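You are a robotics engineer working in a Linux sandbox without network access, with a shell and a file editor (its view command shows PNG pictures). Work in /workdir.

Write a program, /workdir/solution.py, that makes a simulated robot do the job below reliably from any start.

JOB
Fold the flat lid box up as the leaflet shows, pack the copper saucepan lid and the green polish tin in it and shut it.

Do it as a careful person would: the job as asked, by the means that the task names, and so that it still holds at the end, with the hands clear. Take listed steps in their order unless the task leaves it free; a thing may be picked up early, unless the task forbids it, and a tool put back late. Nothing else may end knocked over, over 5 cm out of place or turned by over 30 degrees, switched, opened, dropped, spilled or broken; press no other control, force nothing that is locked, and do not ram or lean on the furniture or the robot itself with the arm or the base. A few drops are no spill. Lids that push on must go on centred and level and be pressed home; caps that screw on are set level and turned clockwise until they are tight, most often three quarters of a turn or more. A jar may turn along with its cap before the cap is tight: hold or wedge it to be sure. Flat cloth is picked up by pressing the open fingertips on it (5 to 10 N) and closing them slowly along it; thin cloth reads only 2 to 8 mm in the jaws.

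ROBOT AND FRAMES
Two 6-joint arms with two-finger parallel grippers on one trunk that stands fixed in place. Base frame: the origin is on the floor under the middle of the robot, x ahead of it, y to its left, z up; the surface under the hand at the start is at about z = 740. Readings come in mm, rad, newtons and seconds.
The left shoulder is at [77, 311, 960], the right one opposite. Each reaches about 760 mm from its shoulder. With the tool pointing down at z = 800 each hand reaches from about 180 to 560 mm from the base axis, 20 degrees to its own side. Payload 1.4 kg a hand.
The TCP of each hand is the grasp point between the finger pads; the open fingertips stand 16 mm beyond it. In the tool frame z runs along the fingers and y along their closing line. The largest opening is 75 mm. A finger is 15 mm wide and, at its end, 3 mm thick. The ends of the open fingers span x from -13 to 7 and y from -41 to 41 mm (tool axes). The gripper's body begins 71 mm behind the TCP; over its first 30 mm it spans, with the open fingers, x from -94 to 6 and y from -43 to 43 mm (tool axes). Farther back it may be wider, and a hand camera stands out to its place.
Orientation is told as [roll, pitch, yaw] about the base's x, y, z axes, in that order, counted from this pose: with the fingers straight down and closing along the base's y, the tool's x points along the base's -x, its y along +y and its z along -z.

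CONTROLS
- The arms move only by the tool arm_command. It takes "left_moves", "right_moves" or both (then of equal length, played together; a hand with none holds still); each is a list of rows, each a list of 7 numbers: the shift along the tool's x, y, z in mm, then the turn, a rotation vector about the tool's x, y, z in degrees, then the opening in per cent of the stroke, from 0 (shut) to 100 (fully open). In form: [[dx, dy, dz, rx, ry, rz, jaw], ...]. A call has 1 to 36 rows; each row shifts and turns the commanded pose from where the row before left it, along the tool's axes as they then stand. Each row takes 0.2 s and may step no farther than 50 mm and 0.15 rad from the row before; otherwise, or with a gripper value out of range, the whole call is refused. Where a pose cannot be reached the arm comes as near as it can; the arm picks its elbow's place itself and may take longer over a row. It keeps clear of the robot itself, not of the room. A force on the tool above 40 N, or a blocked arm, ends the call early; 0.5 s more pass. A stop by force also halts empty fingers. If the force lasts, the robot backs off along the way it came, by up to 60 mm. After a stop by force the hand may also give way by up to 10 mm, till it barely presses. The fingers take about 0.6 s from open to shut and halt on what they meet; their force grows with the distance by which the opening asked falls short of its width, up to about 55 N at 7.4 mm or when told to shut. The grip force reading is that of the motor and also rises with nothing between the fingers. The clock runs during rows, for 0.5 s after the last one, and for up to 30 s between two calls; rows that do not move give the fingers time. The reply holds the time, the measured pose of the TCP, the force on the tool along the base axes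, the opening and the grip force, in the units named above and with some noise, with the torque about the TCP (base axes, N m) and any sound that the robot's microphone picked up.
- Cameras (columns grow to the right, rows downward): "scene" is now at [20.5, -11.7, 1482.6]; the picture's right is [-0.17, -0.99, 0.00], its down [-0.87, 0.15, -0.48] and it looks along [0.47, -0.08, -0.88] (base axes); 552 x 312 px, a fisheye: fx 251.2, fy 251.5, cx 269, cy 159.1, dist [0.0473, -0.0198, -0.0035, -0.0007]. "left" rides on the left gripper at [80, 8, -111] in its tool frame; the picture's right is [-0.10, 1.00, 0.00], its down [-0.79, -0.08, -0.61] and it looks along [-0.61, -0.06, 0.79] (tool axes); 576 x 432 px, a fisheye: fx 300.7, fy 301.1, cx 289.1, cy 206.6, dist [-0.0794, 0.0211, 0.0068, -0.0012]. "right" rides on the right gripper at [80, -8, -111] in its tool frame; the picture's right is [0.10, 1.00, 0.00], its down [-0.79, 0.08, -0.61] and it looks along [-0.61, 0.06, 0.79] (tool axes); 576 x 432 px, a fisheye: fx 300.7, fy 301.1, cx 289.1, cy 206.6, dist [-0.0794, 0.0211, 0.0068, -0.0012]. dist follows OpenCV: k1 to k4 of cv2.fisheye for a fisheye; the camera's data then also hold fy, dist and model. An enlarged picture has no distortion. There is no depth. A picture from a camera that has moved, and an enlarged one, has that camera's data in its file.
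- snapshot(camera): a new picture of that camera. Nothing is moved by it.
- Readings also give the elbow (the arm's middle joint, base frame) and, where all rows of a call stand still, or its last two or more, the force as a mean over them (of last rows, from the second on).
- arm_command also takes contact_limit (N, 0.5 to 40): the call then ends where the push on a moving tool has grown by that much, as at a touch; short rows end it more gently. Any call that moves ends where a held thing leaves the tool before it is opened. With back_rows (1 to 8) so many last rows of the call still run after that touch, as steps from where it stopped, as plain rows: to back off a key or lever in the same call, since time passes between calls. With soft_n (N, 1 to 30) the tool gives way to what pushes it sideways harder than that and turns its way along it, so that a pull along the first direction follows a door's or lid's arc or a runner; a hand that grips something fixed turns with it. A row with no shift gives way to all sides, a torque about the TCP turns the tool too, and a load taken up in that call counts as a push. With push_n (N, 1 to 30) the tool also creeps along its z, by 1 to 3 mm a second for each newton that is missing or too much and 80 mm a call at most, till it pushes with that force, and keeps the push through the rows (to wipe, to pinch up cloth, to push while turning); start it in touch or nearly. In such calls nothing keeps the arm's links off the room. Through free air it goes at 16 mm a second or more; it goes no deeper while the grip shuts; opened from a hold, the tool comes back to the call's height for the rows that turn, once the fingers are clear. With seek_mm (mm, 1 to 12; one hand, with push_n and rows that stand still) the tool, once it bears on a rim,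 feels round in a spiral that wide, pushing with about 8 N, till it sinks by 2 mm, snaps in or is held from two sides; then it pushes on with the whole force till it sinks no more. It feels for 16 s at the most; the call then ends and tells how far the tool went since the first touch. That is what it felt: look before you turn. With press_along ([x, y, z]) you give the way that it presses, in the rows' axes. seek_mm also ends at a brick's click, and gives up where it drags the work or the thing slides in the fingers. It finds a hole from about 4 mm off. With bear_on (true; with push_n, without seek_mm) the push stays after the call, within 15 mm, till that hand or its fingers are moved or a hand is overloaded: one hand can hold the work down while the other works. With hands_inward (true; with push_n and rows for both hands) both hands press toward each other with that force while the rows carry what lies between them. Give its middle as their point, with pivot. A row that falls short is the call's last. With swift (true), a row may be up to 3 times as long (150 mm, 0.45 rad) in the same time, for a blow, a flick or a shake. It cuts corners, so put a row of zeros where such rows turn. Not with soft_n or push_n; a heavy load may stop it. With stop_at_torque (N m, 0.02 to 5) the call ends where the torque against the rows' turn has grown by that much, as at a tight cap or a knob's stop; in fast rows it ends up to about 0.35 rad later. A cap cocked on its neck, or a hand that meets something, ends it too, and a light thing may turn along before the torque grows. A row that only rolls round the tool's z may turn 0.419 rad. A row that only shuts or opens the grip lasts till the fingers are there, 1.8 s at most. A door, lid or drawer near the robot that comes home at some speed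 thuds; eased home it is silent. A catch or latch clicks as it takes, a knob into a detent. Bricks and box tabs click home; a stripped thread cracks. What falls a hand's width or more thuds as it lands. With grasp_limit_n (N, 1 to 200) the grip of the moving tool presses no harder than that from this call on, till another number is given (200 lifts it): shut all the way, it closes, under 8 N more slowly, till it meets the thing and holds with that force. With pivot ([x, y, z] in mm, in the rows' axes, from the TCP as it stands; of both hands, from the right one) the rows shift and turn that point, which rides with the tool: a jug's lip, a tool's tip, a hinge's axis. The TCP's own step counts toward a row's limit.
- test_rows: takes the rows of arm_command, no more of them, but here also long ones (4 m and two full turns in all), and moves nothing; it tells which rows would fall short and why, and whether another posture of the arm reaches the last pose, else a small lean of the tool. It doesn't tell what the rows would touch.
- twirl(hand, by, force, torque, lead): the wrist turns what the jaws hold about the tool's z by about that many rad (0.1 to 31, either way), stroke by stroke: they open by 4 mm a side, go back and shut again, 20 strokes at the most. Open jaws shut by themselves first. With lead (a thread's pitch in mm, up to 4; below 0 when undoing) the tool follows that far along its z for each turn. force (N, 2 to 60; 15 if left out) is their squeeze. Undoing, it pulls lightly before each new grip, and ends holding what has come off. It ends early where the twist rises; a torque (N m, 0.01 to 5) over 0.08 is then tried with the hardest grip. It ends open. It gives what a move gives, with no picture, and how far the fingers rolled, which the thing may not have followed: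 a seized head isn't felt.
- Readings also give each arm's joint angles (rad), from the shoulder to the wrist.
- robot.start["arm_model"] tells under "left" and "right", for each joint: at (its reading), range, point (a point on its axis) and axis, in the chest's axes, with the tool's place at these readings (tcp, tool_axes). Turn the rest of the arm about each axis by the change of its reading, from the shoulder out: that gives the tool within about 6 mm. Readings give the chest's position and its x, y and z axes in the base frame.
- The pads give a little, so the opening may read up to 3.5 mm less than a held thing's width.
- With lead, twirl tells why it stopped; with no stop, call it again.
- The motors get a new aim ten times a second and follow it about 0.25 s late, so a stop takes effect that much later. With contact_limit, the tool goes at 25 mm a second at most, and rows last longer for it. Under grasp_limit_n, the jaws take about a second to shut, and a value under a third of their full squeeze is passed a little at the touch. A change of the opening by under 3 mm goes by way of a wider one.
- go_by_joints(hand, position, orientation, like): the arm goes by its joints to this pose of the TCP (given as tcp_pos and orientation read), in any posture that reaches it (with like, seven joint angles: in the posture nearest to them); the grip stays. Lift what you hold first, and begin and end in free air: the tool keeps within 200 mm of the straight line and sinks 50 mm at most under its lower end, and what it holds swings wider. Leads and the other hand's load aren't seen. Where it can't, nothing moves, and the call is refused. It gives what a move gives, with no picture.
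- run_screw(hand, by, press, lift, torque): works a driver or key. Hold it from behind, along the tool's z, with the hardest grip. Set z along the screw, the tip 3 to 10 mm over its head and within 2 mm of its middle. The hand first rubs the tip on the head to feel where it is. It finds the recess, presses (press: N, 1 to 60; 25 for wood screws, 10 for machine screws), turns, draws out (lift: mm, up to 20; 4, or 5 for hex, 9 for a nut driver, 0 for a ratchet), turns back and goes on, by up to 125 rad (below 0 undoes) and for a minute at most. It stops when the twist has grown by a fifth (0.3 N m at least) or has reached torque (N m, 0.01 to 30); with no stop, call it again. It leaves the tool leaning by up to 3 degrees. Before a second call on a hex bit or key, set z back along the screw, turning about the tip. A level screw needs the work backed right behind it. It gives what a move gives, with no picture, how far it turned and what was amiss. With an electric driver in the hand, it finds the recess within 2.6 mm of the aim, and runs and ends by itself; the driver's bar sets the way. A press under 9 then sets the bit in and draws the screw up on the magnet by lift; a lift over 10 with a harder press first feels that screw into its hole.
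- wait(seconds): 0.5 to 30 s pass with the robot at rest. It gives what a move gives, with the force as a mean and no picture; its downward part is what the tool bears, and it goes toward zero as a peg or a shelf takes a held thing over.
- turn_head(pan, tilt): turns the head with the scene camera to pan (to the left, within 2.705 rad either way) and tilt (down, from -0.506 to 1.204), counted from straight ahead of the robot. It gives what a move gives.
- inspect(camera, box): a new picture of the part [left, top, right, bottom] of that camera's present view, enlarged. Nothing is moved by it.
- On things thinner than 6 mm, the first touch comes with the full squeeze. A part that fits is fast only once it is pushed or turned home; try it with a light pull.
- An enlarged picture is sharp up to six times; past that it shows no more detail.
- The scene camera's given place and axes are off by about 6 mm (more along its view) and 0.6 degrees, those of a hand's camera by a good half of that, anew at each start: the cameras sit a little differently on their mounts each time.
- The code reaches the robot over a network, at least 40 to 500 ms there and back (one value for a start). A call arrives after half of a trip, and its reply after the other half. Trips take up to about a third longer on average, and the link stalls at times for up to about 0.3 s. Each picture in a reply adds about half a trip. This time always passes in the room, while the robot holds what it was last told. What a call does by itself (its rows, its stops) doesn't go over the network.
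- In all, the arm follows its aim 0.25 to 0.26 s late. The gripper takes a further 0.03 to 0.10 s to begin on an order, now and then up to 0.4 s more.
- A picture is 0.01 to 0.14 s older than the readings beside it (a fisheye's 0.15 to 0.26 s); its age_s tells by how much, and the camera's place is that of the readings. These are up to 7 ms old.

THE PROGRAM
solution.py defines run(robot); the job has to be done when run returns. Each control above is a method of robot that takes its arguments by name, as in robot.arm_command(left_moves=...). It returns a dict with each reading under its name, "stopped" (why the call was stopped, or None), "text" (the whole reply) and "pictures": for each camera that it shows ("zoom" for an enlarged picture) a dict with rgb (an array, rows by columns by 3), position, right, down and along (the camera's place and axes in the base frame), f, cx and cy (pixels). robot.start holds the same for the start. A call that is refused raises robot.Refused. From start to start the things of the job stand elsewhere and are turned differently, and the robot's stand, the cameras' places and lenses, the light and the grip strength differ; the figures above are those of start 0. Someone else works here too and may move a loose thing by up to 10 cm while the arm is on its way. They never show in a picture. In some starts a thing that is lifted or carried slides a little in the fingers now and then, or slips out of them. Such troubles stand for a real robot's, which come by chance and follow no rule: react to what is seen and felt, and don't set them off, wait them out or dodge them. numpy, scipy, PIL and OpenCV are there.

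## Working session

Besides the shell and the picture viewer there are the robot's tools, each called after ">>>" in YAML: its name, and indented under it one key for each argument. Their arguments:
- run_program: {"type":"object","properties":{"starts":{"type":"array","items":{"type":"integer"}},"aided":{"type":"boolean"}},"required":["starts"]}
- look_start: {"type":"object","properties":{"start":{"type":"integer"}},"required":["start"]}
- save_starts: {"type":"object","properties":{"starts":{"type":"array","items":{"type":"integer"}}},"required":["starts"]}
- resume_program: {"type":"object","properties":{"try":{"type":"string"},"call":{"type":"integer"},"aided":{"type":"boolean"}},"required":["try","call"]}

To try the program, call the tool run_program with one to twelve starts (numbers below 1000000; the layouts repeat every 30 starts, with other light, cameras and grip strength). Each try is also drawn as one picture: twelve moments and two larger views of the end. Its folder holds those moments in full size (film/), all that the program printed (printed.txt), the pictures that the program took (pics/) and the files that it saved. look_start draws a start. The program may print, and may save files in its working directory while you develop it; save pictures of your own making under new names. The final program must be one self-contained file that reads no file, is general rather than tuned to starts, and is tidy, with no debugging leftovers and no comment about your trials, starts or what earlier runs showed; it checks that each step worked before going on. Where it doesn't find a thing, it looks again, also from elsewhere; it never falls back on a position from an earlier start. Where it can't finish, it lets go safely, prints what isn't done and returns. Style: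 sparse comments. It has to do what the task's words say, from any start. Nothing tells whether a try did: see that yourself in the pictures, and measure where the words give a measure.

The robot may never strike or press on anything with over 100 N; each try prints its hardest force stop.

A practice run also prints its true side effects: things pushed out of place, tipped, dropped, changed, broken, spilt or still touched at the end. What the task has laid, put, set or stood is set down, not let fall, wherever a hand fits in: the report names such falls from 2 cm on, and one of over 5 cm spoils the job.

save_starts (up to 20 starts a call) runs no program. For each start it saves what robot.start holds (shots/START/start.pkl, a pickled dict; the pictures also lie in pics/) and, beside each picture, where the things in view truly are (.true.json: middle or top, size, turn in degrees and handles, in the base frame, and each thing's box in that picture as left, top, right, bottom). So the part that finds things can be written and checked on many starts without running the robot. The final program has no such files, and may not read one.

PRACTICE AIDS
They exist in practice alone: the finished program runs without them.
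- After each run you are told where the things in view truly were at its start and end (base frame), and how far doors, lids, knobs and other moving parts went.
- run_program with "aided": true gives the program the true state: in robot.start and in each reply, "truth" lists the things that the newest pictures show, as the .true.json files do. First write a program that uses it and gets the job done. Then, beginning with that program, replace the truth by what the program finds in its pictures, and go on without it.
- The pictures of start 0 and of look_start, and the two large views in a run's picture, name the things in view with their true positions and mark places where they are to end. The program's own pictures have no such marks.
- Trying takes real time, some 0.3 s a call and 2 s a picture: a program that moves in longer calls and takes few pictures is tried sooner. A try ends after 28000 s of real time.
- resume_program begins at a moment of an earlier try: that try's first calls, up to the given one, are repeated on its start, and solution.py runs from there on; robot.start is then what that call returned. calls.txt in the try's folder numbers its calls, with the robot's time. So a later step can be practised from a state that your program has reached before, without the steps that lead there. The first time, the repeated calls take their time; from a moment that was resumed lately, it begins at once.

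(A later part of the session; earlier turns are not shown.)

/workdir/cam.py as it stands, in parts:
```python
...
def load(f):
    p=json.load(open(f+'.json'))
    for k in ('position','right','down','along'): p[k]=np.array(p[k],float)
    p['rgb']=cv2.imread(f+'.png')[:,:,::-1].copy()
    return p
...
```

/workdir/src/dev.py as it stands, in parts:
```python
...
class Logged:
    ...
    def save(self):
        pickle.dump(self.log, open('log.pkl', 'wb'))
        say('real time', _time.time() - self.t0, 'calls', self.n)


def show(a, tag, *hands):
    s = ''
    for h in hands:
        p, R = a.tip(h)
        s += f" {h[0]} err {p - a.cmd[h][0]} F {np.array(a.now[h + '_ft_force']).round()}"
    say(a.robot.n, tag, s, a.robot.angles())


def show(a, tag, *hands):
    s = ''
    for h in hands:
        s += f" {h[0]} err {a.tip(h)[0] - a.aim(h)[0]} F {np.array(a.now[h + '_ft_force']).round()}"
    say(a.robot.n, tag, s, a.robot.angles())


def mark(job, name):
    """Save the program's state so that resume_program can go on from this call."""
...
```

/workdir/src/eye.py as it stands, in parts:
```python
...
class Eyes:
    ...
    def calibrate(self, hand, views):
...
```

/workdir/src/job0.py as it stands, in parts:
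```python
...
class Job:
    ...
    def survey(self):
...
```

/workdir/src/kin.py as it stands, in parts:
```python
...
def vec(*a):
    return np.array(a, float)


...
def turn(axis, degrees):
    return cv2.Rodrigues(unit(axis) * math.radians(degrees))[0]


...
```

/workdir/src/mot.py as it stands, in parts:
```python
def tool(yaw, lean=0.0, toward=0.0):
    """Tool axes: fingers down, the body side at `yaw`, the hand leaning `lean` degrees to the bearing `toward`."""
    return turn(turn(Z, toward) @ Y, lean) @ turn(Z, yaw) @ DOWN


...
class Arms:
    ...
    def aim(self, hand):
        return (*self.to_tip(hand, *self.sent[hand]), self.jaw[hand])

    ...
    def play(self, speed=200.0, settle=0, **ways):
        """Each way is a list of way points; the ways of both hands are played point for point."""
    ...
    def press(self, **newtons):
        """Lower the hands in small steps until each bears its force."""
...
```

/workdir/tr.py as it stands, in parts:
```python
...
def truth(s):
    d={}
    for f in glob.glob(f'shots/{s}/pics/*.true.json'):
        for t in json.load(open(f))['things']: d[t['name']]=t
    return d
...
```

View /workdir/pics/a.png

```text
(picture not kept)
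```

```bash
cd /workdir && cat mk.sh last.sh && wc -l src/*.py exp.py && cat src/kin.py
```

```text
# usage: sh mk.sh [runs/X/state_Y.pkl]
cat src/kin.py src/dev.py src/mot.py src/vis.py src/eye.py src/job0.py exp.py > solution.py
[ -n "$1" ] && python3 -c "
import zlib,base64
print('STATE =',repr(base64.b64encode(zlib.compress(open('$1','rb').read())).decode()))" >> solution.py
python3 -m py_compile solution.py
# usage: sh last.sh [cols width n_last_pictures]
d=$(ls -dt runs/* | head -1); echo $d; date; cat $d/out.txt; rm -f pics/a.png
fs=$(ls $d/pics/*.png | grep -v /000_ | tail -${3:-12}); [ -n "$fs" ] && python3 mont.py pics/a.png ${1:-3} ${2:-0} $fs
   80 src/dev.py
  154 src/eye.py
   46 src/job0.py
  133 src/kin.py
   79 src/mot.py
   26 src/mot0.py
   98 src/vis.py
   28 exp.py
  644 total
import math

import cv2
import numpy as np
from scipy.optimize import least_squares
from scipy.spatial.transform import Rotation as Rot

TABLE = 740.0
HANDS = ('left', 'right')
DOWN = np.diag([-1.0, 1.0, -1.0])
TIP = np.array([0.0, 0.0, 16.0])
LIMITS = np.array([[-2.58, 3.02], [-1.536, 2.059], [0.035, 3.054], [-1.536, 1.536], [0.035, 3.107], [-2.059, 2.059]])


def vec(*a):
    return np.array(a, float)


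def unit(v):
    v = np.asarray(v, float)
    return v / np.linalg.norm(v)


def turn(axis, degrees):
    return cv2.Rodrigues(unit(axis) * math.radians(degrees))[0]


def spin(v):
    return cv2.Rodrigues(np.asarray(v, float))[0]


def rotvec(R):
    return Rot.from_matrix(R).as_rotvec()


X, Y, Z = np.eye(3)


def wrap(a):
    return (a + math.pi) % (2 * math.pi) - math.pi


def arm_base(hand):
    return vec(60, 300 if hand == 'left' else -300, 960)


def inverse(hand, p, R):
    """Joint angles (right-arm signs) for a TCP pose, and the spare reach in mm."""
    w = p - 166.5 * R[:, 2] - 44.0 * R[:, 0] - arm_base(hand)
    q1 = math.atan2(w[1], w[0])
    out, side = vec(math.cos(q1), math.sin(q1), 0), vec(-math.sin(q1), math.cos(q1), 0)
    pitch = math.atan2(R[:, 2] @ out, R[2, 2]) % (2 * math.pi)
    q5 = math.acos(np.clip(R[:, 2] @ side, -1, 1))
    r, h = w @ out - 20 - 73.8 * math.sin(pitch), w[2] - 73.8 * math.cos(pitch)
    d = math.hypot(r, h)
    bend = math.acos(np.clip((d * d - 264 ** 2 - 252.2 ** 2) / (2 * 264 * 252.2), -1, 1))
    q2 = math.atan2(r, h) - math.atan2(252.2 * math.sin(bend), 264 + 252.2 * math.cos(bend))
    q3 = bend + 0.2402
    axis5 = math.cos(pitch) * out - math.sin(pitch) * Z
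    q6 = math.atan2(-axis5 @ R[:, 1], axis5 @ R[:, 0])
    return vec(q1, q2, q3, wrap(pitch - q2 - q3), q5, q6), 516.2 - d


def forward(hand, q):
    """TCP pose, joint points and joint axes."""
    out, side = vec(math.cos(q[0]), math.sin(q[0]), 0), vec(-math.sin(q[0]), math.cos(q[0]), 0)

    def ray(a):
        return math.sin(a) * out + math.cos(a) * Z
    pitch = q[1] + q[2] + q[3]
    pts = [arm_base(hand)]
    for step in (20 * out, 264 * ray(q[1]), 252.2 * ray(q[1] + q[2] - 0.2402), 73.8 * ray(pitch), 0 * Z):
        pts.append(pts[-1] + step)
    axis5 = ray(pitch + math.pi / 2)
    z = math.sin(q[4]) * ray(pitch) + math.cos(q[4]) * side
    x = math.cos(q[5]) * axis5 + math.sin(q[5]) * np.cross(z, axis5)
    R = np.column_stack([x, np.cross(z, x), z])
    return pts[-1] + 166.5 * z + 44.0 * x, R, np.array(pts), np.array([Z, side, side, side, axis5, z])


def joints_of(reply, hand):
    q = np.delete(np.array(reply[hand + '_joint angles'], float), 2)
    if hand == 'left':
        q[0], q[4], q[5] = -q[0], math.pi - q[4], -q[5]
    return q


def pose_of(reply, hand):
    R = Rot.from_euler('xyz', reply[hand + '_orientation']).as_matrix() @ DOWN
    return np.array(reply[hand + '_tcp_pos'], float), R


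def true_pose(hand, p, R, error):
    """Where a TCP read at (p, R) is, given six joint offsets and a shift, and the sag of the wrist."""
    q = inverse(hand, p, R)[0]
    p0, R0, pts, axes = forward(hand, q)
    weight = pts[4] + 63 * R0[:, 2]
    sag = [k * np.cross(weight - pts[j], -Z) @ axes[j] for j, k in enumerate((0, 0, 0, 1.1e-4, 1.4e-4, 0))]
    p1, R1, _, _ = forward(hand, q + error[:6] + sag)
    return p + p1 - p0 + error[6:9], R1 @ R0.T @ R


def hand_balls(hand, jaw):
    """Spheres (x, y, z, radius) round the gripper and its camera, in tool axes."""
    balls = []
    for s in (-1, 1):
        for z in (13, 6, -3, -14, -27, -42, -57):
            r = 1.5 + 0.14 * (16 - z)
            back = -7 - 0.55 * (16 - z) - 0.0055 * (16 - z) ** 2
            balls += [(x, s * (0.375 * jaw + r), z, r) for x in np.linspace(back + r, 7 - r, 5)]
    balls += [(x, y, -76, 13) for x in (-83, -57, -31, -5) for y in (-32, -11, 11, 32)]
    balls += [(-44, 0, z, 31) for z in (-105, -130, -166)] + [(-82, 0, -100, 16)]
    balls += [(x, 0, -120, 7) for x in (-5, 10, 25, 40, 55, 70)]
    balls += [(88, 8 if hand == 'left' else -8, -121, 20)]
    return np.array(balls, float)


def arm_balls(hand, tip, R, jaw):
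    p = tip - R @ TIP
    _, _, pts, axes = forward(hand, inverse(hand, p, R)[0])
    own = hand_balls(hand, jaw)
    own[:, :3] = own[:, :3] @ R.T + p
    rest = [(*(pts[4] + 55 * axes[4]), 36), (*(pts[3] + 45 * axes[4]), 38), (*pts[3], 45)]
    rest += [(*(pts[2] + t * (pts[3] - pts[2])), 48) for t in np.linspace(0, 0.85, 7)]
    rest += [(*(pts[1] + t * (pts[2] - pts[1])), 42) for t in np.linspace(0, 0.85, 7)]
    return np.vstack([own, rest])


def gap(a, b):
    return (np.linalg.norm(a[:, None, :3] - b[None, :, :3], axis=2) - a[:, None, 3] - b[None, :, 3]).min()


BALL_GROUPS = [slice(a, b) for a, b in ((0, 35), (35, 70), (70, 86), (86, 90), (90, 96), (96, 97), (97, 100), (99, 107), (107, 114))]
```

```bash
cd /workdir && cat src/dev.py src/mot.py src/vis.py
```

```text
import pickle, time as _time
np.set_printoptions(precision=1, suppress=True, linewidth=200)
_OUT = open('out.txt', 'w')
SHORT = {'left side': 'S-', 'right side': 'S+', 'left front ear': 'FE-', 'right front ear': 'FE+', 'left back ear': 'BE-', 'right back ear': 'BE+', 'front wall': 'FW', 'wall top': 'WT', 'inner wall': 'IW', 'back wall': 'BW', 'lid': 'LID', 'left lid wing': 'W-', 'right lid wing': 'W+', 'lid flap': 'FL'}


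def say(*a):
    print(*a, file=_OUT, flush=True)


class Logged:
    def __init__(self, robot):
        self._r = robot; self.start = robot.start; self.Refused = robot.Refused; self.log = []; self.n = 0; self.t0 = _time.time()
        self.truth = {}; self.take(robot.start)

    def take(self, r):
        self.fresh = {t['name']: t for t in r.get('truth') or []}
        self.truth.update(self.fresh)

    def __getattr__(self, name):
        def f(**kw):
            r = getattr(self._r, name)(**kw)
            self.n += 1
            self.take(r)
            self.log.append((name, kw, {k: v for k, v in r.items()}))
            if name in ('arm_command', 'go_by_joints', 'wait'):
                extra = r['text'].split('head pan, tilt')[-1].split('\n')[1:]
                extra += [f'{k}: {v}' for k, v in r.items() if 'sound' in k or 'heard' in k]
                if extra: say('   !', self.n, ' | '.join(extra)[:300])
            return r
        return f

    def angles(self):
        b = self.truth.get('flat lid box', {})
        return f"{b.get('centre')} y{b.get('yaw')} t{b.get('tilt')} " + ' '.join(f"{s}={self.fresh['flat lid box ' + n]['now']:.0f}" for n, s in SHORT.items() if abs(self.fresh.get('flat lid box ' + n, {}).get('now', 0)) > 0.5)

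    def save(self):
        pickle.dump(self.log, open('log.pkl', 'wb'))
        say('real time', _time.time() - self.t0, 'calls', self.n)


def show(a, tag, *hands):
    s = ''
    for h in hands:
        p, R = a.tip(h)
        s += f" {h[0]} err {p - a.cmd[h][0]} F {np.array(a.now[h + '_ft_force']).round()}"
    say(a.robot.n, tag, s, a.robot.angles())


def show(a, tag, *hands):
    s = ''
    for h in hands:
        s += f" {h[0]} err {a.tip(h)[0] - a.aim(h)[0]} F {np.array(a.now[h + '_ft_force']).round()}"
    say(a.robot.n, tag, s, a.robot.angles())


def mark(job, name):
    """Save the program's state so that resume_program can go on from this call."""
    strip = lambda o: {k: v for k, v in vars(o).items() if k not in ('robot', 'arms', 'eyes', 'picture')}
    strip0 = strip
    strip = lambda o: {k: ('OBJ', type(v).__name__, {a: (b * 0 if a in ('rgb', 'hidden') else b) for a, b in vars(v).items()}) if type(v).__name__ in ('Camera', 'Box') else v for k, v in strip0(o).items()}
    pickle.dump((strip(job), strip(job.arms), strip(job.eyes), job.robot.n, job.robot.truth), open(f'state_{name}.pkl', 'wb'))
    say('== MARK', name, 'call', job.robot.n, 'time', job.arms.now['time'], job.robot.angles())


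def restore(robot, blob):
    import base64, zlib
    j, a, e, robot.n, t = pickle.loads(zlib.decompress(base64.b64decode(blob)))
    j, a, e = [{k: _obj(v) for k, v in d.items()} for d in (j, a, e)]
    robot.truth = {**t, **robot.truth}
    job, arms, eyes = Job.__new__(Job), Arms.__new__(Arms), Eyes.__new__(Eyes)
    vars(job).update(j, robot=robot, arms=arms, eyes=eyes); vars(arms).update(a, robot=robot); vars(eyes).update(e, robot=robot, arms=arms)
    return job


def _obj(v):
    if not (isinstance(v, tuple) and v and isinstance(v[0], str) and v[0] == 'OBJ'): return v
    k = globals()[v[1]]; c = k.__new__(k); vars(c).update(v[2]); return c


def tool(yaw, lean=0.0, toward=0.0):
    """Tool axes: fingers down, the body side at `yaw`, the hand leaning `lean` degrees to the bearing `toward`."""
    return turn(turn(Z, toward) @ Y, lean) @ turn(Z, yaw) @ DOWN


class Stopped(Exception):
    """A move ended early."""


class Arms:
    """Turns way points (fingertip, tool axes, jaw) into rows and keeps track of the commanded poses."""

    def __init__(self, robot):
        self.robot = robot
        self.error = {h: np.zeros(9) for h in HANDS}
        self.now = robot.wait(seconds=0.5)
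        self.sent = {h: pose_of(self.now, h) for h in HANDS}
        self.jaw = {h: min(100.0, self.now[h + '_opening'] / 0.75) for h in HANDS}

    def to_tip(self, hand, p, R):
        p, R = true_pose(hand, p, R, self.error[hand])
        return p + R @ TIP, R

    def to_reading(self, hand, tip, axes):
        p, R = tip - axes @ TIP, axes
        for _ in range(3):
            got, S = true_pose(hand, p, R, self.error[hand])
            p, R = p + tip - axes @ TIP - got, axes @ S.T @ R
        return p, Rot.from_matrix(R).as_matrix()

    def tip(self, hand):
        return self.to_tip(hand, *pose_of(self.now, hand))

    def aim(self, hand):
        return (*self.to_tip(hand, *self.sent[hand]), self.jaw[hand])

    def shifted(self, hand, by, jaw=None):
        p, R, j = self.aim(hand)
        return p + by, R, j if jaw is None else jaw

    def play(self, speed=200.0, settle=0, **ways):
        """Each way is a list of way points; the ways of both hands are played point for point."""
        options = {k: ways.pop(k) for k in list(ways) if k not in HANDS}
        track = {h: [self.aim(h)] for h in ways}
        for i in range(max(map(len, ways.values()))):
            legs, n = {}, 1
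            for h, way in ways.items():
                p0, R0, j0 = track[h][-1]
                p, R, j = way[min(i, len(way) - 1)]
                legs[h] = p0, R0, j0, p - p0, rotvec(R0.T @ R), j - j0
                n = max(n, np.linalg.norm(p - p0) / (0.2 * speed), np.linalg.norm(legs[h][4]) / 0.135, abs(j - j0) / 35)
            n = math.ceil(n - 1e-3)
            for h, (p0, R0, j0, dp, dr, dj) in legs.items():
                track[h] += [(p0 + dp * k / n, R0 @ spin(dr * k / n), j0 + dj * k / n) for k in range(1, n + 1)]
        track = {h: t[1:] + t[-1:] * settle for h, t in track.items()}
        for first in range(0, max(map(len, track.values())), 36):
            rows = {h + '_moves': [self.row(h, *point) for point in t[first:first + 36]] for h, t in track.items()}
            self.now = self.robot.arm_command(**rows, **options)
            trouble = self.now['stopped'] or next((s for s in self.now['text'].split('\n') if 'out of reach' in s), None)
            if trouble:
                self.sent.update({h: pose_of(self.now, h) for h in ways})
                raise Stopped(trouble)

    def row(self, hand, tip, axes, jaw):
        p0, R0 = self.sent[hand]
        p, R = self.sent[hand] = self.to_reading(hand, tip, axes)
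        self.jaw[hand] = min(100.0, max(0.0, jaw))
        return [float(x) for x in (*R0.T @ (p - p0), *np.degrees(rotvec(R0.T @ R)), self.jaw[hand])]

    def press(self, **newtons):
        """Lower the hands in small steps until each bears its force."""
        for _ in range(15):
            lack = {h: want - self.now[h + '_ft_force'][2] for h, want in newtons.items()}
            ways = {h: [self.shifted(h, -Z * min(3.5, 1 + f / 3))] for h, f in lack.items() if f > 0.5}
            if not ways:
                return
            self.play(**ways)


class Camera:
    def __init__(self, picture):
        self.rgb = np.asarray(picture['rgb'])
        self.p = np.array(picture['position'], float)
        self.R = Rot.from_matrix(np.column_stack([picture[k] for k in ('right', 'down', 'along')])).as_matrix()
        self.f = vec(picture['f'], picture.get('fy', picture['f']))
        self.c = vec(picture['cx'], picture['cy'])
        self.k = np.array(picture['dist']) if picture.get('model') == 'fisheye' else None

    def bend(self, t):
        return t * (1 + np.polyval([*self.k[::-1], 0], t * t))

    def project(self, P):
        d = (P - self.p) @ self.R
        if self.k is None:
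            return self.c + self.f * d[..., :2] / np.maximum(d[..., 2:], 1e-3)
        r = np.hypot(d[..., :1], d[..., 1:2]) + 1e-9
        return self.c + self.f * d[..., :2] * self.bend(np.minimum(np.arctan2(r, d[..., 2:]), 1.5)) / r

    def rays(self, px):
        d = (np.asarray(px, float) - self.c) / self.f
        if self.k is not None:
            r = np.linalg.norm(d, axis=-1, keepdims=True) + 1e-9
            t = np.linspace(0, 1.45, 300)
            d = d * np.tan(np.interp(r, self.bend(t), t)) / r
        return np.concatenate([d, np.ones_like(d[..., :1])], -1) @ self.R.T

    def on_level(self, px, z):
        d = self.rays(px)
        return self.p + d * (z - self.p[2]) / d[..., 2:]

    def inside(self, px, margin=3):
        ok = ((px > margin) & (px < vec(*self.rgb.shape[1::-1]) - 1 - margin)).all(-1)
        return ok if self.k is None else ok & (np.linalg.norm((px - self.c) / self.f, axis=-1) < 0.97)


def sample(image, px):
    px = np.asarray(px, np.float32)
    flat = px.reshape(-1, px.shape[-2], 2)
    out = cv2.remap(image, flat[..., 0], flat[..., 1], cv2.INTER_LINEAR, borderMode=cv2.BORDER_REPLICATE)
    return out.reshape(px.shape[:-1] + image.shape[2:])


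def mirrored(half):
    return half + [(-u, v) for u, v in half[::-1]]


def blank_panels():
    """name: (parent, point on the crease, direction away from it, outline); u runs across the blank, v toward the lid."""
    panels = {
        'base': (None, (0, 0), (0, 1), mirrored([(101.5, -86.6), (101.5, 86.6)])),
        'front': ('base', (0, -86.6), (0, -1), mirrored([(103, -141.7), (103, -86.6)])),
        'top': ('front', (0, -141.7), (0, -1), mirrored([(99.3, -148.4), (99.5, -141.7)])),
        'inner': ('top', (0, -148.4), (0, -1), mirrored([(38.5, -202.3), (41, -205), (71.5, -205), (74, -202.3), (96.3, -202.3), (99.3, -148.4)])),
        'back': ('base', (0, 86.6), (0, 1), mirrored([(101.5, 86.6), (101.5, 141.6)])),
        'lid': ('back', (0, 141.6), (0, 1), mirrored([(97.2, 141.6), (97.2, 304.7)])),
        'flap': ('lid', (0, 304.7), (0, 1), mirrored([(92.5, 304.7), (81, 351.7)])),
    }
    for s, tag in ((1, '+'), (-1, '-')):
        def at(points, t=1):
            return [(s * u, t * v) for u, v in points][::s * t]
        ear = [(104.3, 83.3), (155.3, 83.3), (155.3, 123.5), (145, 143.3), (104.3, 143.3)]
        wing = [(97.2, 148), (106, 150), (116, 156.5), (125.5, 167), (135, 181.5), (144.3, 199.5), (144.3, 280), (97.2, 298)]
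        panels['side' + tag] = ('base', (s * 101.5, 0), (s, 0), at([(101.5, -83.3), (157, -83.3), (157, 83.3), (101.5, 83.3)]))
        panels['front ear' + tag] = ('side' + tag, (s * 130, -83.3), (0, -1), at(ear, -1))
        panels['back ear' + tag] = ('side' + tag, (s * 130, 83.3), (0, 1), at(ear))
        panels['wing' + tag] = ('lid', (s * 97.2, 223), (s, 0), at(wing))
    return panels


PANELS = blank_panels()
HALF = 1.4


def free_edges(step=6.0):
    """For each panel, points on its cut edges and their outward normals."""
    edges = {}
    for name, (_, _, _, outline) in PANELS.items():
        rows = []
        for a, b in zip(np.array(outline, float), np.roll(outline, -1, 0)):
            n = round(np.linalg.norm(b - a) / step)
            out = unit([b[1] - a[1], a[0] - b[0]])
            for t in (np.arange(n) + 0.5) / max(n, 1):
                p = a + t * (b - a)
                if all(cv2.pointPolygonTest(np.float32(o[3]), tuple(map(float, p + 5 * out)), True) < -0.5 for o in PANELS.values()):
                    rows.append([*p, 0, *out, 0])
        edges[name] = np.array(rows).reshape(-1, 6)
    return edges


EDGES = free_edges()


def cardness(rgb):
    c = rgb.astype(np.float32)
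    return (c[..., 0] - c[..., 2]) / (c.sum(-1) + 150)
```

```bash
cd /workdir && cat src/eye.py src/job0.py exp.py; cat plan.py; cat runs/011_start21/calls.txt | head -60
```

```text
FLAT = np.vstack(list(EDGES.values()))


def flat_outline(x, y, yaw):
    R = turn(Z, yaw)
    return FLAT[:, :3] @ R.T + vec(x, y, TABLE + 2 * HALF), FLAT[:, 3:] @ R.T


def image_normals(cam, P, along, out):
    px = cam.project(P)
    t = cam.project(P + along) - px
    n = t[:, ::-1] * vec(1, -1) / (np.linalg.norm(t, axis=1, keepdims=True) + 1e-9)
    return px, n * np.where(((cam.project(P + out) - px) * n).sum(1, keepdims=True) < 0, -1, 1)


def fit_flat(cam, place, spread, reaches):
    """Fit the flat blank's outline by moving the camera (first six of `spread`) and the blank (last three)."""
    p0, R0, K = cam.p, cam.R, cardness(cam.rgb)

    def outline(x):
        x = x * spread
        cam.p, cam.R = p0 + R0 @ x[:3], R0 @ spin(np.radians(x[3:6]))
        return flat_outline(*(place + x[6:]))

    def residuals(x):
        return np.r_[((cam.project(outline(x)[0][ok]) - hit[ok]) * n[ok]).sum(1) * 6 / reach, 0.5 * x]

    x = np.zeros(9)
    for reach in reaches:
        P, N = outline(x)
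        px, n = image_normals(cam, P, np.cross(Z, N), N)
        blur = 0.6 + reach / 20
        soft = cv2.GaussianBlur(K, (0, 0), blur)
        line = px[:, None] + np.linspace(-reach, reach, 61)[:, None] * n[:, None]
        step = sample(soft, line - 1.5 * blur * n[:, None]) - sample(soft, line + 1.5 * blur * n[:, None])
        step *= (sample(cam.hidden, line) == 0) & cam.inside(line)
        best = step.argmax(1)
        hit = line[np.arange(len(P)), best]
        ok = (step.max(1) > 0.04) & (best % 60 > 0) & cam.inside(px) & (sample(cam.hidden, px) == 0)
        x = least_squares(residuals, x, loss='cauchy').x
    return x * spread, int((abs(residuals(x)[:-9]) < 1.5).sum())


def find_flat(cam):
    """Rough place and yaw of the flat blank from a view of the whole table."""
    gx, gy = np.meshgrid(np.arange(-250, 1100, 5), np.arange(-750, 750, 5), indexing='ij')
    px = cam.project(np.stack([gx, gy, 0 * gx + TABLE], -1))
    K = sample(cardness(cam.rgb), px)
    seen = cam.inside(px) & (gx > 190) & (sample(cam.hidden, px) == 0)
    K = np.clip((K - np.median(K[seen & (gx < 900) & (abs(gy) < 550)]) - 0.06) / 0.03, -1, 1) * seen
    best = (-1, None)
    for yaw in range(-180, 180, 3):
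        shape = np.zeros((161, 161), np.uint8)
        for _, _, _, outline in PANELS.values():
            cv2.fillPoly(shape, [np.int32(np.round(np.array(outline) @ turn(Z, yaw)[1::-1, :2].T / 5 + 80))], 1)
        mask = 2 * shape.astype(np.float32) - cv2.dilate(shape, np.ones((9, 9), np.uint8))
        _, score, _, (j, i) = cv2.minMaxLoc(cv2.matchTemplate(K.astype(np.float32), mask / np.float32(shape.sum()), cv2.TM_CCORR))
        if score > best[0]:
            best = score, vec(gx[i + 80, 0], gy[0, j + 80], yaw)
    return best


def fingertip_pixels(cam):
    """The two open fingertips in a hand camera that is posed in tool axes."""
    grey = cam.rgb.astype(np.float32).mean(2)
    found = []
    for corner in TIP_CORNERS:
        grid = np.stack(np.meshgrid(np.arange(-25, 25, 0.25), np.arange(-28, 30, 0.25)), -1) + cam.project(corner)
        patch = sample(grey, grid)
        light, dark = np.median(patch[:40]), np.percentile(patch[-40:], 10)
        count, labels, stats, _ = cv2.connectedComponentsWithStats(np.uint8(patch < 0.6 * light + 0.4 * dark))
        if count < 2 or light < 2 * dark or np.ptp(np.percentile(patch[:40], [2, 98])) > 0.4 * light:
            found.append([np.nan] * 2)
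            continue
        ys, xs = np.nonzero(labels == 1 + stats[1:, 4].argmax())
        found.append(grid[0, 0] + vec(xs[ys < ys.min() + 10].mean(), ys.min()) / 4 if ys.min() > 8 else [np.nan] * 2)
    return found


TIP_CORNERS = np.array([[7.0, -39, 16], [7.0, 39, 16]])


def mounted(cam, error):
    cam.p, cam.R = cam.p + cam.R @ error[:3], cam.R @ spin(np.radians(error[3:6]))
    return cam


class Eyes:
    """Hands out pictures whose camera poses are corrected, with the robot's own parts masked."""

    def __init__(self, robot, arms):
        self.robot, self.arms = robot, arms
        self.mount = {name: np.zeros(6) for name in ('scene', *HANDS)}
        self.wide = None

    def correct(self, name, picture):
        cam = mounted(Camera(picture), self.mount[name])
        if name in HANDS:
            p, R = pose_of(self.arms.now, name)
            tp, tR = true_pose(name, p, R, self.arms.error[name])
            cam.p, cam.R = tp + tR @ R.T @ (cam.p - p), tR @ R.T @ cam.R
        cam.hidden = np.zeros(cam.rgb.shape[:2], np.uint8)
        for h in HANDS:
            balls = arm_balls(h, *self.arms.tip(h), self.arms.now[h + '_opening'] / 0.75)
            ring = np.array([math.cos(a) * cam.R[:, 0] + math.sin(a) * cam.R[:, 1] for a in np.arange(12) * math.pi / 6])
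            for part in BALL_GROUPS[:3] if h == name else BALL_GROUPS:
                rim = (balls[part, None, :3] + (balls[part, None, 3:] + 4) * ring).reshape(-1, 3)
                rim = rim[(rim - cam.p) @ cam.R[:, 2] > 20]
                if len(rim) > 2:
                    cv2.fillConvexPoly(cam.hidden, cv2.convexHull(np.int32(np.clip(cam.project(rim), -9000, 9000))), 255)
        return cam

    def look(self, name):
        self.picture = self.robot.snapshot(camera=name)['pictures'][name]
        cam = self.correct(name, self.picture)
        if name == 'scene':
            self.wide = cam
        return cam

    def zoom(self, points, margin=8):
        px = self.wide.project(points)
        box = np.clip(np.r_[px.min(0) - margin, px.max(0) + margin], 0, self.wide.rgb.shape[1::-1] * 2)
        return self.correct('scene', self.robot.inspect(camera='scene', box=[int(b) for b in box])['pictures']['zoom'])

    def sight_blank(self, hand, place):
        """One calibration view: the read TCP pose, the camera in tool axes, and its pose as the blank tells it."""
        cam = self.look(hand)
        _, support = fit_flat(cam, place, vec(10, 10, 10, 4, 4, 4, 0, 0, 0), (45, 30, 20, 12, 6, 3, 3))
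        p, R = pose_of(self.arms.now, hand)
        own = Camera(self.picture)
        own.p, own.R = R.T @ (own.p - p), R.T @ own.R
        return (p, R, own, cam) if support > 60 else None

    def calibrate(self, hand, views):
        spread = np.r_[np.radians([0.6, 0.7, 0.7, 3, 1.2, 3]), 14, 8, 6, 3.5, 3.5, 4.5, 0.35, 0.35, 0.35]
        tips = np.ma.median(np.ma.masked_invalid([fingertip_pixels(v[2]) for v in views]), 0)
        own = views[0][2]
        p0, R0 = own.p, own.R

        def residuals(x):
            own.p, own.R = p0, R0
            mounted(own, (x * spread)[9:])
            out = []
            for p, R, _, cam in views:
                tp, tR = true_pose(hand, p, R, x * spread)
                out += [*(tp + tR @ own.p - cam.p), *np.degrees(rotvec(tR @ own.R @ cam.R.T)) * 3]
            return np.r_[out, 3 * (own.project(TIP_CORNERS) - tips).filled(0).ravel(), 0.7 * x]

        fit = least_squares(residuals, np.zeros(15))
        fit = least_squares(residuals, fit.x, loss='cauchy', f_scale=2.5)
        self.arms.error[hand], self.mount[hand] = np.split(fit.x * spread, [9])
        return float(np.median(abs(fit.fun[:6 * len(views)])))


SIGN = {'left': -1, 'right': 1}


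class Job:
    def __init__(self, robot):
        self.robot = robot
        self.arms = Arms(robot)
        self.eyes = Eyes(robot, self.arms)

    def park(self, *hands, jaw=100):
        self.arms.play(**{h: [(vec(270, -470 * SIGN[h], 930), tool(-20 * SIGN[h]), jaw)] for h in hands})

    def survey(self):
        self.park(*HANDS)
        self.robot.turn_head(pan=0.1, tilt=1.1)
        score, place = find_flat(self.eyes.look('scene'))
        cam = self.eyes.zoom(flat_outline(*place)[0])
        x, support = fit_flat(cam, place, vec(5, 5, 8, 0.5, 0.5, 0.5, 50, 50, 20), (20, 12, 6, 3, 3))
        self.eyes.mount['scene'], self.place = x[:6], place + x[6:]
        say('blank', round(score, 2), place, self.place, support, x[:6])

    def find_blank(self):
        score, place = find_flat(self.eyes.look('scene'))
        cam = self.eyes.zoom(flat_outline(*place)[0])
        x, support = fit_flat(cam, place, vec(0, 0, 0, 0, 0, 0, 50, 50, 20), (20, 12, 6, 3, 3))
        self.place = place + x[6:]
        say('blank', round(score, 2), place, self.place, support, self.robot.angles())

    def at(self, u, v, w, axes, jaw=0):
        R = turn(Z, self.place[2])
        return vec(*self.place[:2], TABLE) + R @ vec(u, v, w), R @ axes, jaw

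    def calibrate(self):
        for h in HANDS:
            s, views = SIGN[h], []
            for x, y, z, yaw, lean, toward in ((-20, -70, 90, -45, 10, -130), (0, -40, 100, 0, 40, -90), (30, 0, 100, 35, 25, -140),
                                               (0, -50, 100, 90, 25, -150), (-30, -70, 90, 80, 5, -90), (-20, -30, 110, 10, 5, -130)):
                tip = vec(min(self.place[0], 430) + x, self.place[1] + s * y + (90 if h == 'left' else 0), TABLE + z)
                self.arms.play(settle=1, **{h: [(tip, tool(s * yaw, lean, s * toward), 100)]})
                views.append(self.eyes.sight_blank(h, self.place))
            views = [v for v in views if v]
            e = self.eyes.calibrate(h, views)
            say(h, len(views), round(e, 2), np.degrees(self.arms.error[h][:6]), self.arms.error[h][6:], self.eyes.mount[h])
            self.park(h)


def run(robot):
    robot = Logged(robot)
    try:
        job = Job(robot)
        job.survey()
        say(robot.angles())
        job.calibrate()
        mark(job, 'cal')
        a, W = job.arms, job.at
        # single-hand pinch on the far side
        def pose(roll, gap, dz, V=-10):
            S = turn(Y, -roll); R = S @ tool(90, 10, -90)
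            p = vec(96, V, 3) + S @ vec(gap / 2 + 1.5, 0, 0)
            return W(p[0], p[1], p[2] + dz, R, gap / 0.75)
        a.play(right=[pose(-2.3, 70, 80), pose(-2.3, 70, 8)])
        say(a.tip('right')[0])
        a.press(right=6); say(a.tip('right')[0])
        a.press(right=18); dz = a.aim('right')[0][2] - pose(-2.3, 70, 0)[0][2]
        show(a, f'down {dz:.1f}', 'right'); say(a.now['right_moment'])
        robot.snapshot(camera='right')
        for roll, gap in ((-2.5, 57), (-2.5, 52), (5, 52), (15, 52), (30, 52), (45, 52)):
            a.play(right=[pose(roll, gap, dz)], settle=1, grasp_limit_n=15); show(a, (roll, a.now['right_opening'], a.now['right_gripper_force']), 'right')
            if roll in (5, 45): robot.snapshot(camera='right')
        a.play(right=[pose(45, 72, 10)], settle=2); show(a, 'free')
    finally:
        robot.save()
exec(open('src/kin.py').read()); exec(open('src/mot.py').read())
np.set_printoptions(precision=0,suppress=True,linewidth=200)
def check(c,yaw,L=None,R=None,tag=''):
    Rb=turn(Z,yaw); c=vec(*c,740); s=tag; B={}
    for h,w in (('left',L),('right',R)):
        if w is None: continue
        tip=c+Rb@vec(*w[:3]); S=Rb@w[3]; j=w[4] if len(w)>4 else 0
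        q,sp=inverse(h,tip-S@TIP,S); B[h]=arm_balls(h,tip,S,j)
        m=np.minimum(q-LIMITS[:,0],LIMITS[:,1]-q)
        s+=f' {h[0]} q{np.degrees(q)} lim{np.degrees(m.min()):.0f} spare{sp:.0f} low{(B[h][70:,2]-B[h][70:,3]).min()-740:.0f} minx{(B[h][:100,0]-B[h][:100,3]).min():.0f}'
    if len(B)==2: s+=f" gap{gap(B['left'],B['right']):.0f}"
    print(s)
1 1.1 s wait
2 2.3 s arm_command
3 3.6 s turn_head
4 3.7 s snapshot
5 4.2 s inspect
6 7.0 s arm_command
7 7.1 s snapshot
8 9.5 s arm_command
9 9.6 s snapshot
10 12.0 s arm_command
11 12.1 s snapshot
12 14.7 s arm_command
13 14.8 s snapshot
14 16.6 s arm_command
15 16.7 s snapshot
16 19.7 s arm_command
17 19.8 s snapshot
18 23.2 s arm_command
19 26.2 s arm_command
20 26.3 s snapshot
21 28.7 s arm_command
22 28.8 s snapshot
23 31.2 s arm_command
24 31.3 s snapshot
25 33.9 s arm_command
26 34.0 s snapshot
27 35.7 s arm_command
28 35.8 s snapshot
29 38.8 s arm_command
30 38.9 s snapshot
31 42.5 s arm_command
32 46.2 s arm_command
33 47.0 s arm_command
34 48.4 s arm_command
35 49.2 s arm_command
36 50.1 s arm_command
37 50.9 s arm_command
38 51.8 s arm_command
39 52.6 s arm_command
40 53.5 s arm_command
41 54.3 s arm_command
42 54.4 s snapshot
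43 55.5 s arm_command
44 56.5 s arm_command
45 58.1 s arm_command
46 58.2 s snapshot
47 60.0 s arm_command
48 61.3 s arm_command
49 62.5 s arm_command
50 62.6 s snapshot
51 63.9 s arm_command
```

View /workdir/start0/pics/000_scene.png

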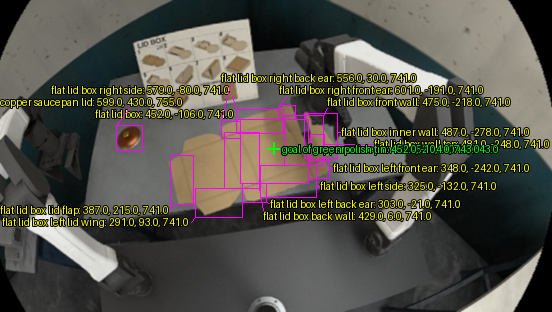

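```bash
cd /workdir && ls runs/011_start21 runs/011_start21/film pics; cat runs/011_start21/out.txt; python3 - <<'E'
import json,glob
for f in glob.glob('shots/21/pics/*scene*.true.json'):
    d=json.load(open(f))
    for t in (d if isinstance(d,list) else d.get('things',d)): print(t)
E
```

```text
pics:
a.png
b.png
m0.png
m1.png

runs/011_start21:
calls.txt
film
film.png
log.pkl
out.txt
pics
printed.txt
solution.py
state_cal.pkl

runs/011_start21/film:
00_0s.png
01_4s.png
02_10s.png
03_15s.png
04_20s.png
05_26s.png
06_39s.png
07_46s.png
08_52s.png
09_58s.png
10_64s.png
11_64s.png
blank 1.17 [375.   0. -12.] [378.5  -2.5 -11.7] 283 [-0.  -0.9 -5.1  0.3 -0.   0. ]
[379.0, -1.0, 741.0] y-12.0 t0 
left 6 0.31 [-0.   0.1  0.2  2.   0.6  4.3] [10.3 -1.4  0.2] [ 3.  -0.4 -6.6 -0.  -0.1  0.2]
right 6 0.43 [-0.6  0.2  0.1  2.5 -0.  -1.4] [8.  2.6 0.4] [ 1.2 -1.6  0.5  0.3  0.  -0.5]
== MARK cal call 31 time 42.5 [379.0, -1.0, 741.0] y-12.0 t0 
[508.  -39.6 751.2]
[506.8 -38.7 742.9]
41 down -14.8  r err [ 0.1 -0.1 13.5] F [ 5.  3. 19.] [379.0, -1.0, 741.0] y-12.0 t0 
[-0.13, 0.34, 0.02]
43 (-2.5, 59.2, 0.1)  r err [ 1.3  0.3 13.8] F [ 4.  0. 18.] [381.0, -1.0, 741.0] y-12.0 t0 
44 (-2.5, 57.8, 9.2)  r err [ 3.1 -0.3 13.8] F [ 7.  1. 18.] [381.0, -1.0, 741.0] y-12.0 t0 
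45 (5, 57.0, 12.9)  r err [ 2.5 -1.1 13.9] F [ 2.  1. 20.] [381.0, -1.0, 741.0] y-12.0 t0 S+=9
47 (15, 53.0, 6.8)  r err [ 4.4 -2.7 14.3] F [-2.  0. 20.] [381.0, -1.0, 741.0] y-12.0 t0 S+=19
48 (30, 51.4, 0.1)  r err [ 7.1 -3.  15.2] F [-6.  3. 18.] [384.0, -1.0, 741.0] y-11.0 t0 S+=4
49 (45, 51.4, 0.1)  r err [ 9.9 -1.2 15.9] F [-1. -1. 10.] [387.0, -1.0, 741.0] y-11.0 t0 S+=4
51 free  [385.0, -1.0, 742.0] y-12.0 t0 S+=4
real time 95.78017902374268 calls 51
{'name': 'flat lid box', 'centre': [379.0, -1.0, 741.0], 'size': [203.0, 173.0, 3.0], 'yaw': -12.0, 'tilt': 0, 'foot_top_z': [740.0, 743.0], 'box': [282, 111, 356, 186]}
{'name': 'copper saucepan lid', 'centre': [353.0, 476.0, 755.0], 'size': [110.0, 107.0, 30.0], 'yaw': -112.0, 'tilt': 0, 'foot_top_z': [740.0, 770.0], 'box': [176, 94, 205, 120]}
{'name': 'flat lid box inside', 'top': [380.0, 1.0, 743.0], 'size': [176.0, 136.0], 'yaw': -12.0}
{'name': 'green polish tin', 'centre': [512.0, -229.0, 749.0], 'size': [48.0, 48.0, 18.0], 'yaw': -179.0, 'tilt': 0, 'foot_top_z': [740.0, 758.0], 'box': [384, 131, 399, 145]}
{'name': 'flat lid box inner wall', 'centre': [344.0, -173.0, 741.0], 'handles': [[340.0, -192.0, 741.0]], 'moves': 'turns', 'axis': [-0.98, 0.2, 0.0], 'pivot': [350.0, -146.0, 741.0], 'now': -0.0, 'shut_open': [90.0, 0.0], 'box': [345, 147, 383, 204]}
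{'name': 'flat lid box wall top', 'centre': [350.0, -143.0, 741.0], 'moves': 'turns', 'axis': [-0.98, 0.2, 0.0], 'pivot': [351.0, -140.0, 741.0], 'now': -0.0, 'shut_open': [90.0, 0.0], 'box': [344, 147, 371, 196]}
{'name': 'flat lid box left lid wing', 'centre': [309.0, 245.0, 741.0], 'handles': [[295.0, 261.0, 741.0]], 'moves': 'turns', 'axis': [0.2, 0.98, 0.0], 'pivot': [329.0, 237.0, 741.0], 'now': 0.0, 'shut_open': [90.0, 0.0], 'box': [225, 124, 265, 149]}
{'name': 'flat lid box lid flap', 'centre': [445.0, 320.0, 741.0], 'handles': [[449.0, 336.0, 741.0]], 'moves': 'turns', 'axis': [0.98, -0.2, 0.0], 'pivot': [441.0, 297.0, 741.0], 'now': 0.0, 'shut_open': [90.0, 0.0], 'box': [220, 82, 259, 122]}
{'name': 'flat lid box front wall', 'centre': [357.0, -113.0, 741.0], 'moves': 'turns', 'axis': [-0.98, 0.2, 0.0], 'pivot': [362.0, -86.0, 741.0], 'now': -0.0, 'shut_open': [90.0, 0.0], 'box': [327, 137, 369, 196]}
{'name': 'flat lid box left front ear', 'centre': [230.0, -85.0, 741.0], 'handles': [[237.0, -110.0, 741.0]], 'moves': 'turns', 'axis': [-0.98, 0.2, 0.0], 'pivot': [236.0, -56.0, 741.0], 'now': -0.0, 'shut_open': [90.0, 0.0], 'box': [319, 186, 343, 208]}
{'name': 'flat lid box right front ear', 'centre': [483.0, -137.0, 741.0], 'handles': [[474.0, -158.0, 741.0]], 'moves': 'turns', 'axis': [-0.98, 0.2, 0.0], 'pivot': [490.0, -109.0, 741.0], 'now': -0.0, 'shut_open': [90.0, 0.0], 'box': [356, 126, 375, 146]}
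{'name': 'flat lid box lid', 'centre': [424.0, 218.0, 741.0], 'moves': 'turns', 'axis': [0.98, -0.2, 0.0], 'pivot': [408.0, 138.0, 741.0], 'now': 0.0, 'shut_open': [90.0, 0.0], 'box': [227, 85, 298, 146]}
{'name': 'flat lid box left back ear', 'centre': [276.0, 135.0, 741.0], 'handles': [[291.0, 155.0, 741.0]], 'moves': 'turns', 'axis': [0.98, -0.2, 0.0], 'pivot': [269.0, 107.0, 741.0], 'now': 0.0, 'shut_open': [90.0, 0.0], 'box': [259, 148, 280, 171]}
```

```bash
cd /workdir && cat > exp.py <<'E'


def run(robot):
    robot = Logged(robot)
    try:
        job = Job(robot)
        job.survey()
        job.calibrate()
        robot.snapshot(camera='scene')
        mark(job, 'cal')
        a, W = job.arms, job.at
        limit = 4 if job.place[0] > 370 else 6 if job.place[0] > 345 else 9
        def pose(roll, gap, dz, V=-10, inset=11):
            S = turn(Y, -roll); R = S @ tool(90, 5, -90)
            p = vec(101.5 - inset, V, 3) + S @ vec(gap / 2, 0, 0)
            return W(p[0], p[1], p[2] + dz, R, gap / 0.75)
        def rep(tag):
            show(a, (tag, a.now['right_opening'], a.now['right_gripper_force']), 'right')
        a.play(right=[pose(-2.5, 75, 80), pose(-2.5, 75, 5)])
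        a.press(right=18); dz = a.aim('right')[0][2] - pose(-2.5, 75, 0)[0][2]
        rep(f'limit {limit} down {dz:.1f}')
        for stroke in range(3):
            th = robot.truth['flat lid box right side']['now']
            gap = 11 + 55.5 * math.cos(math.radians(th))
            r0 = -2.5 if th < 8 else 0
            sq = lambda roll: (*pose(roll, gap, dz)[:2], max(0, gap - 25) / 0.75)
            a.play(right=[pose(r0, gap + 2, dz), sq(r0)], settle=1, grasp_limit_n=limit); rep('grip')
            for roll in (10, 25, 45):
                a.play(right=[sq(roll)]); rep(roll)
            a.play(right=[pose(45, 75, dz)], settle=1); rep('open')
            a.play(right=[pose(-2.5, 75, dz)]); rep('back')
        a.play(right=[pose(0, 75, 80)]); rep('free')
        robot.wait(seconds=20); rep('later')
    finally:
        robot.save()
E
sh mk.sh
```

```text
(no output)
```

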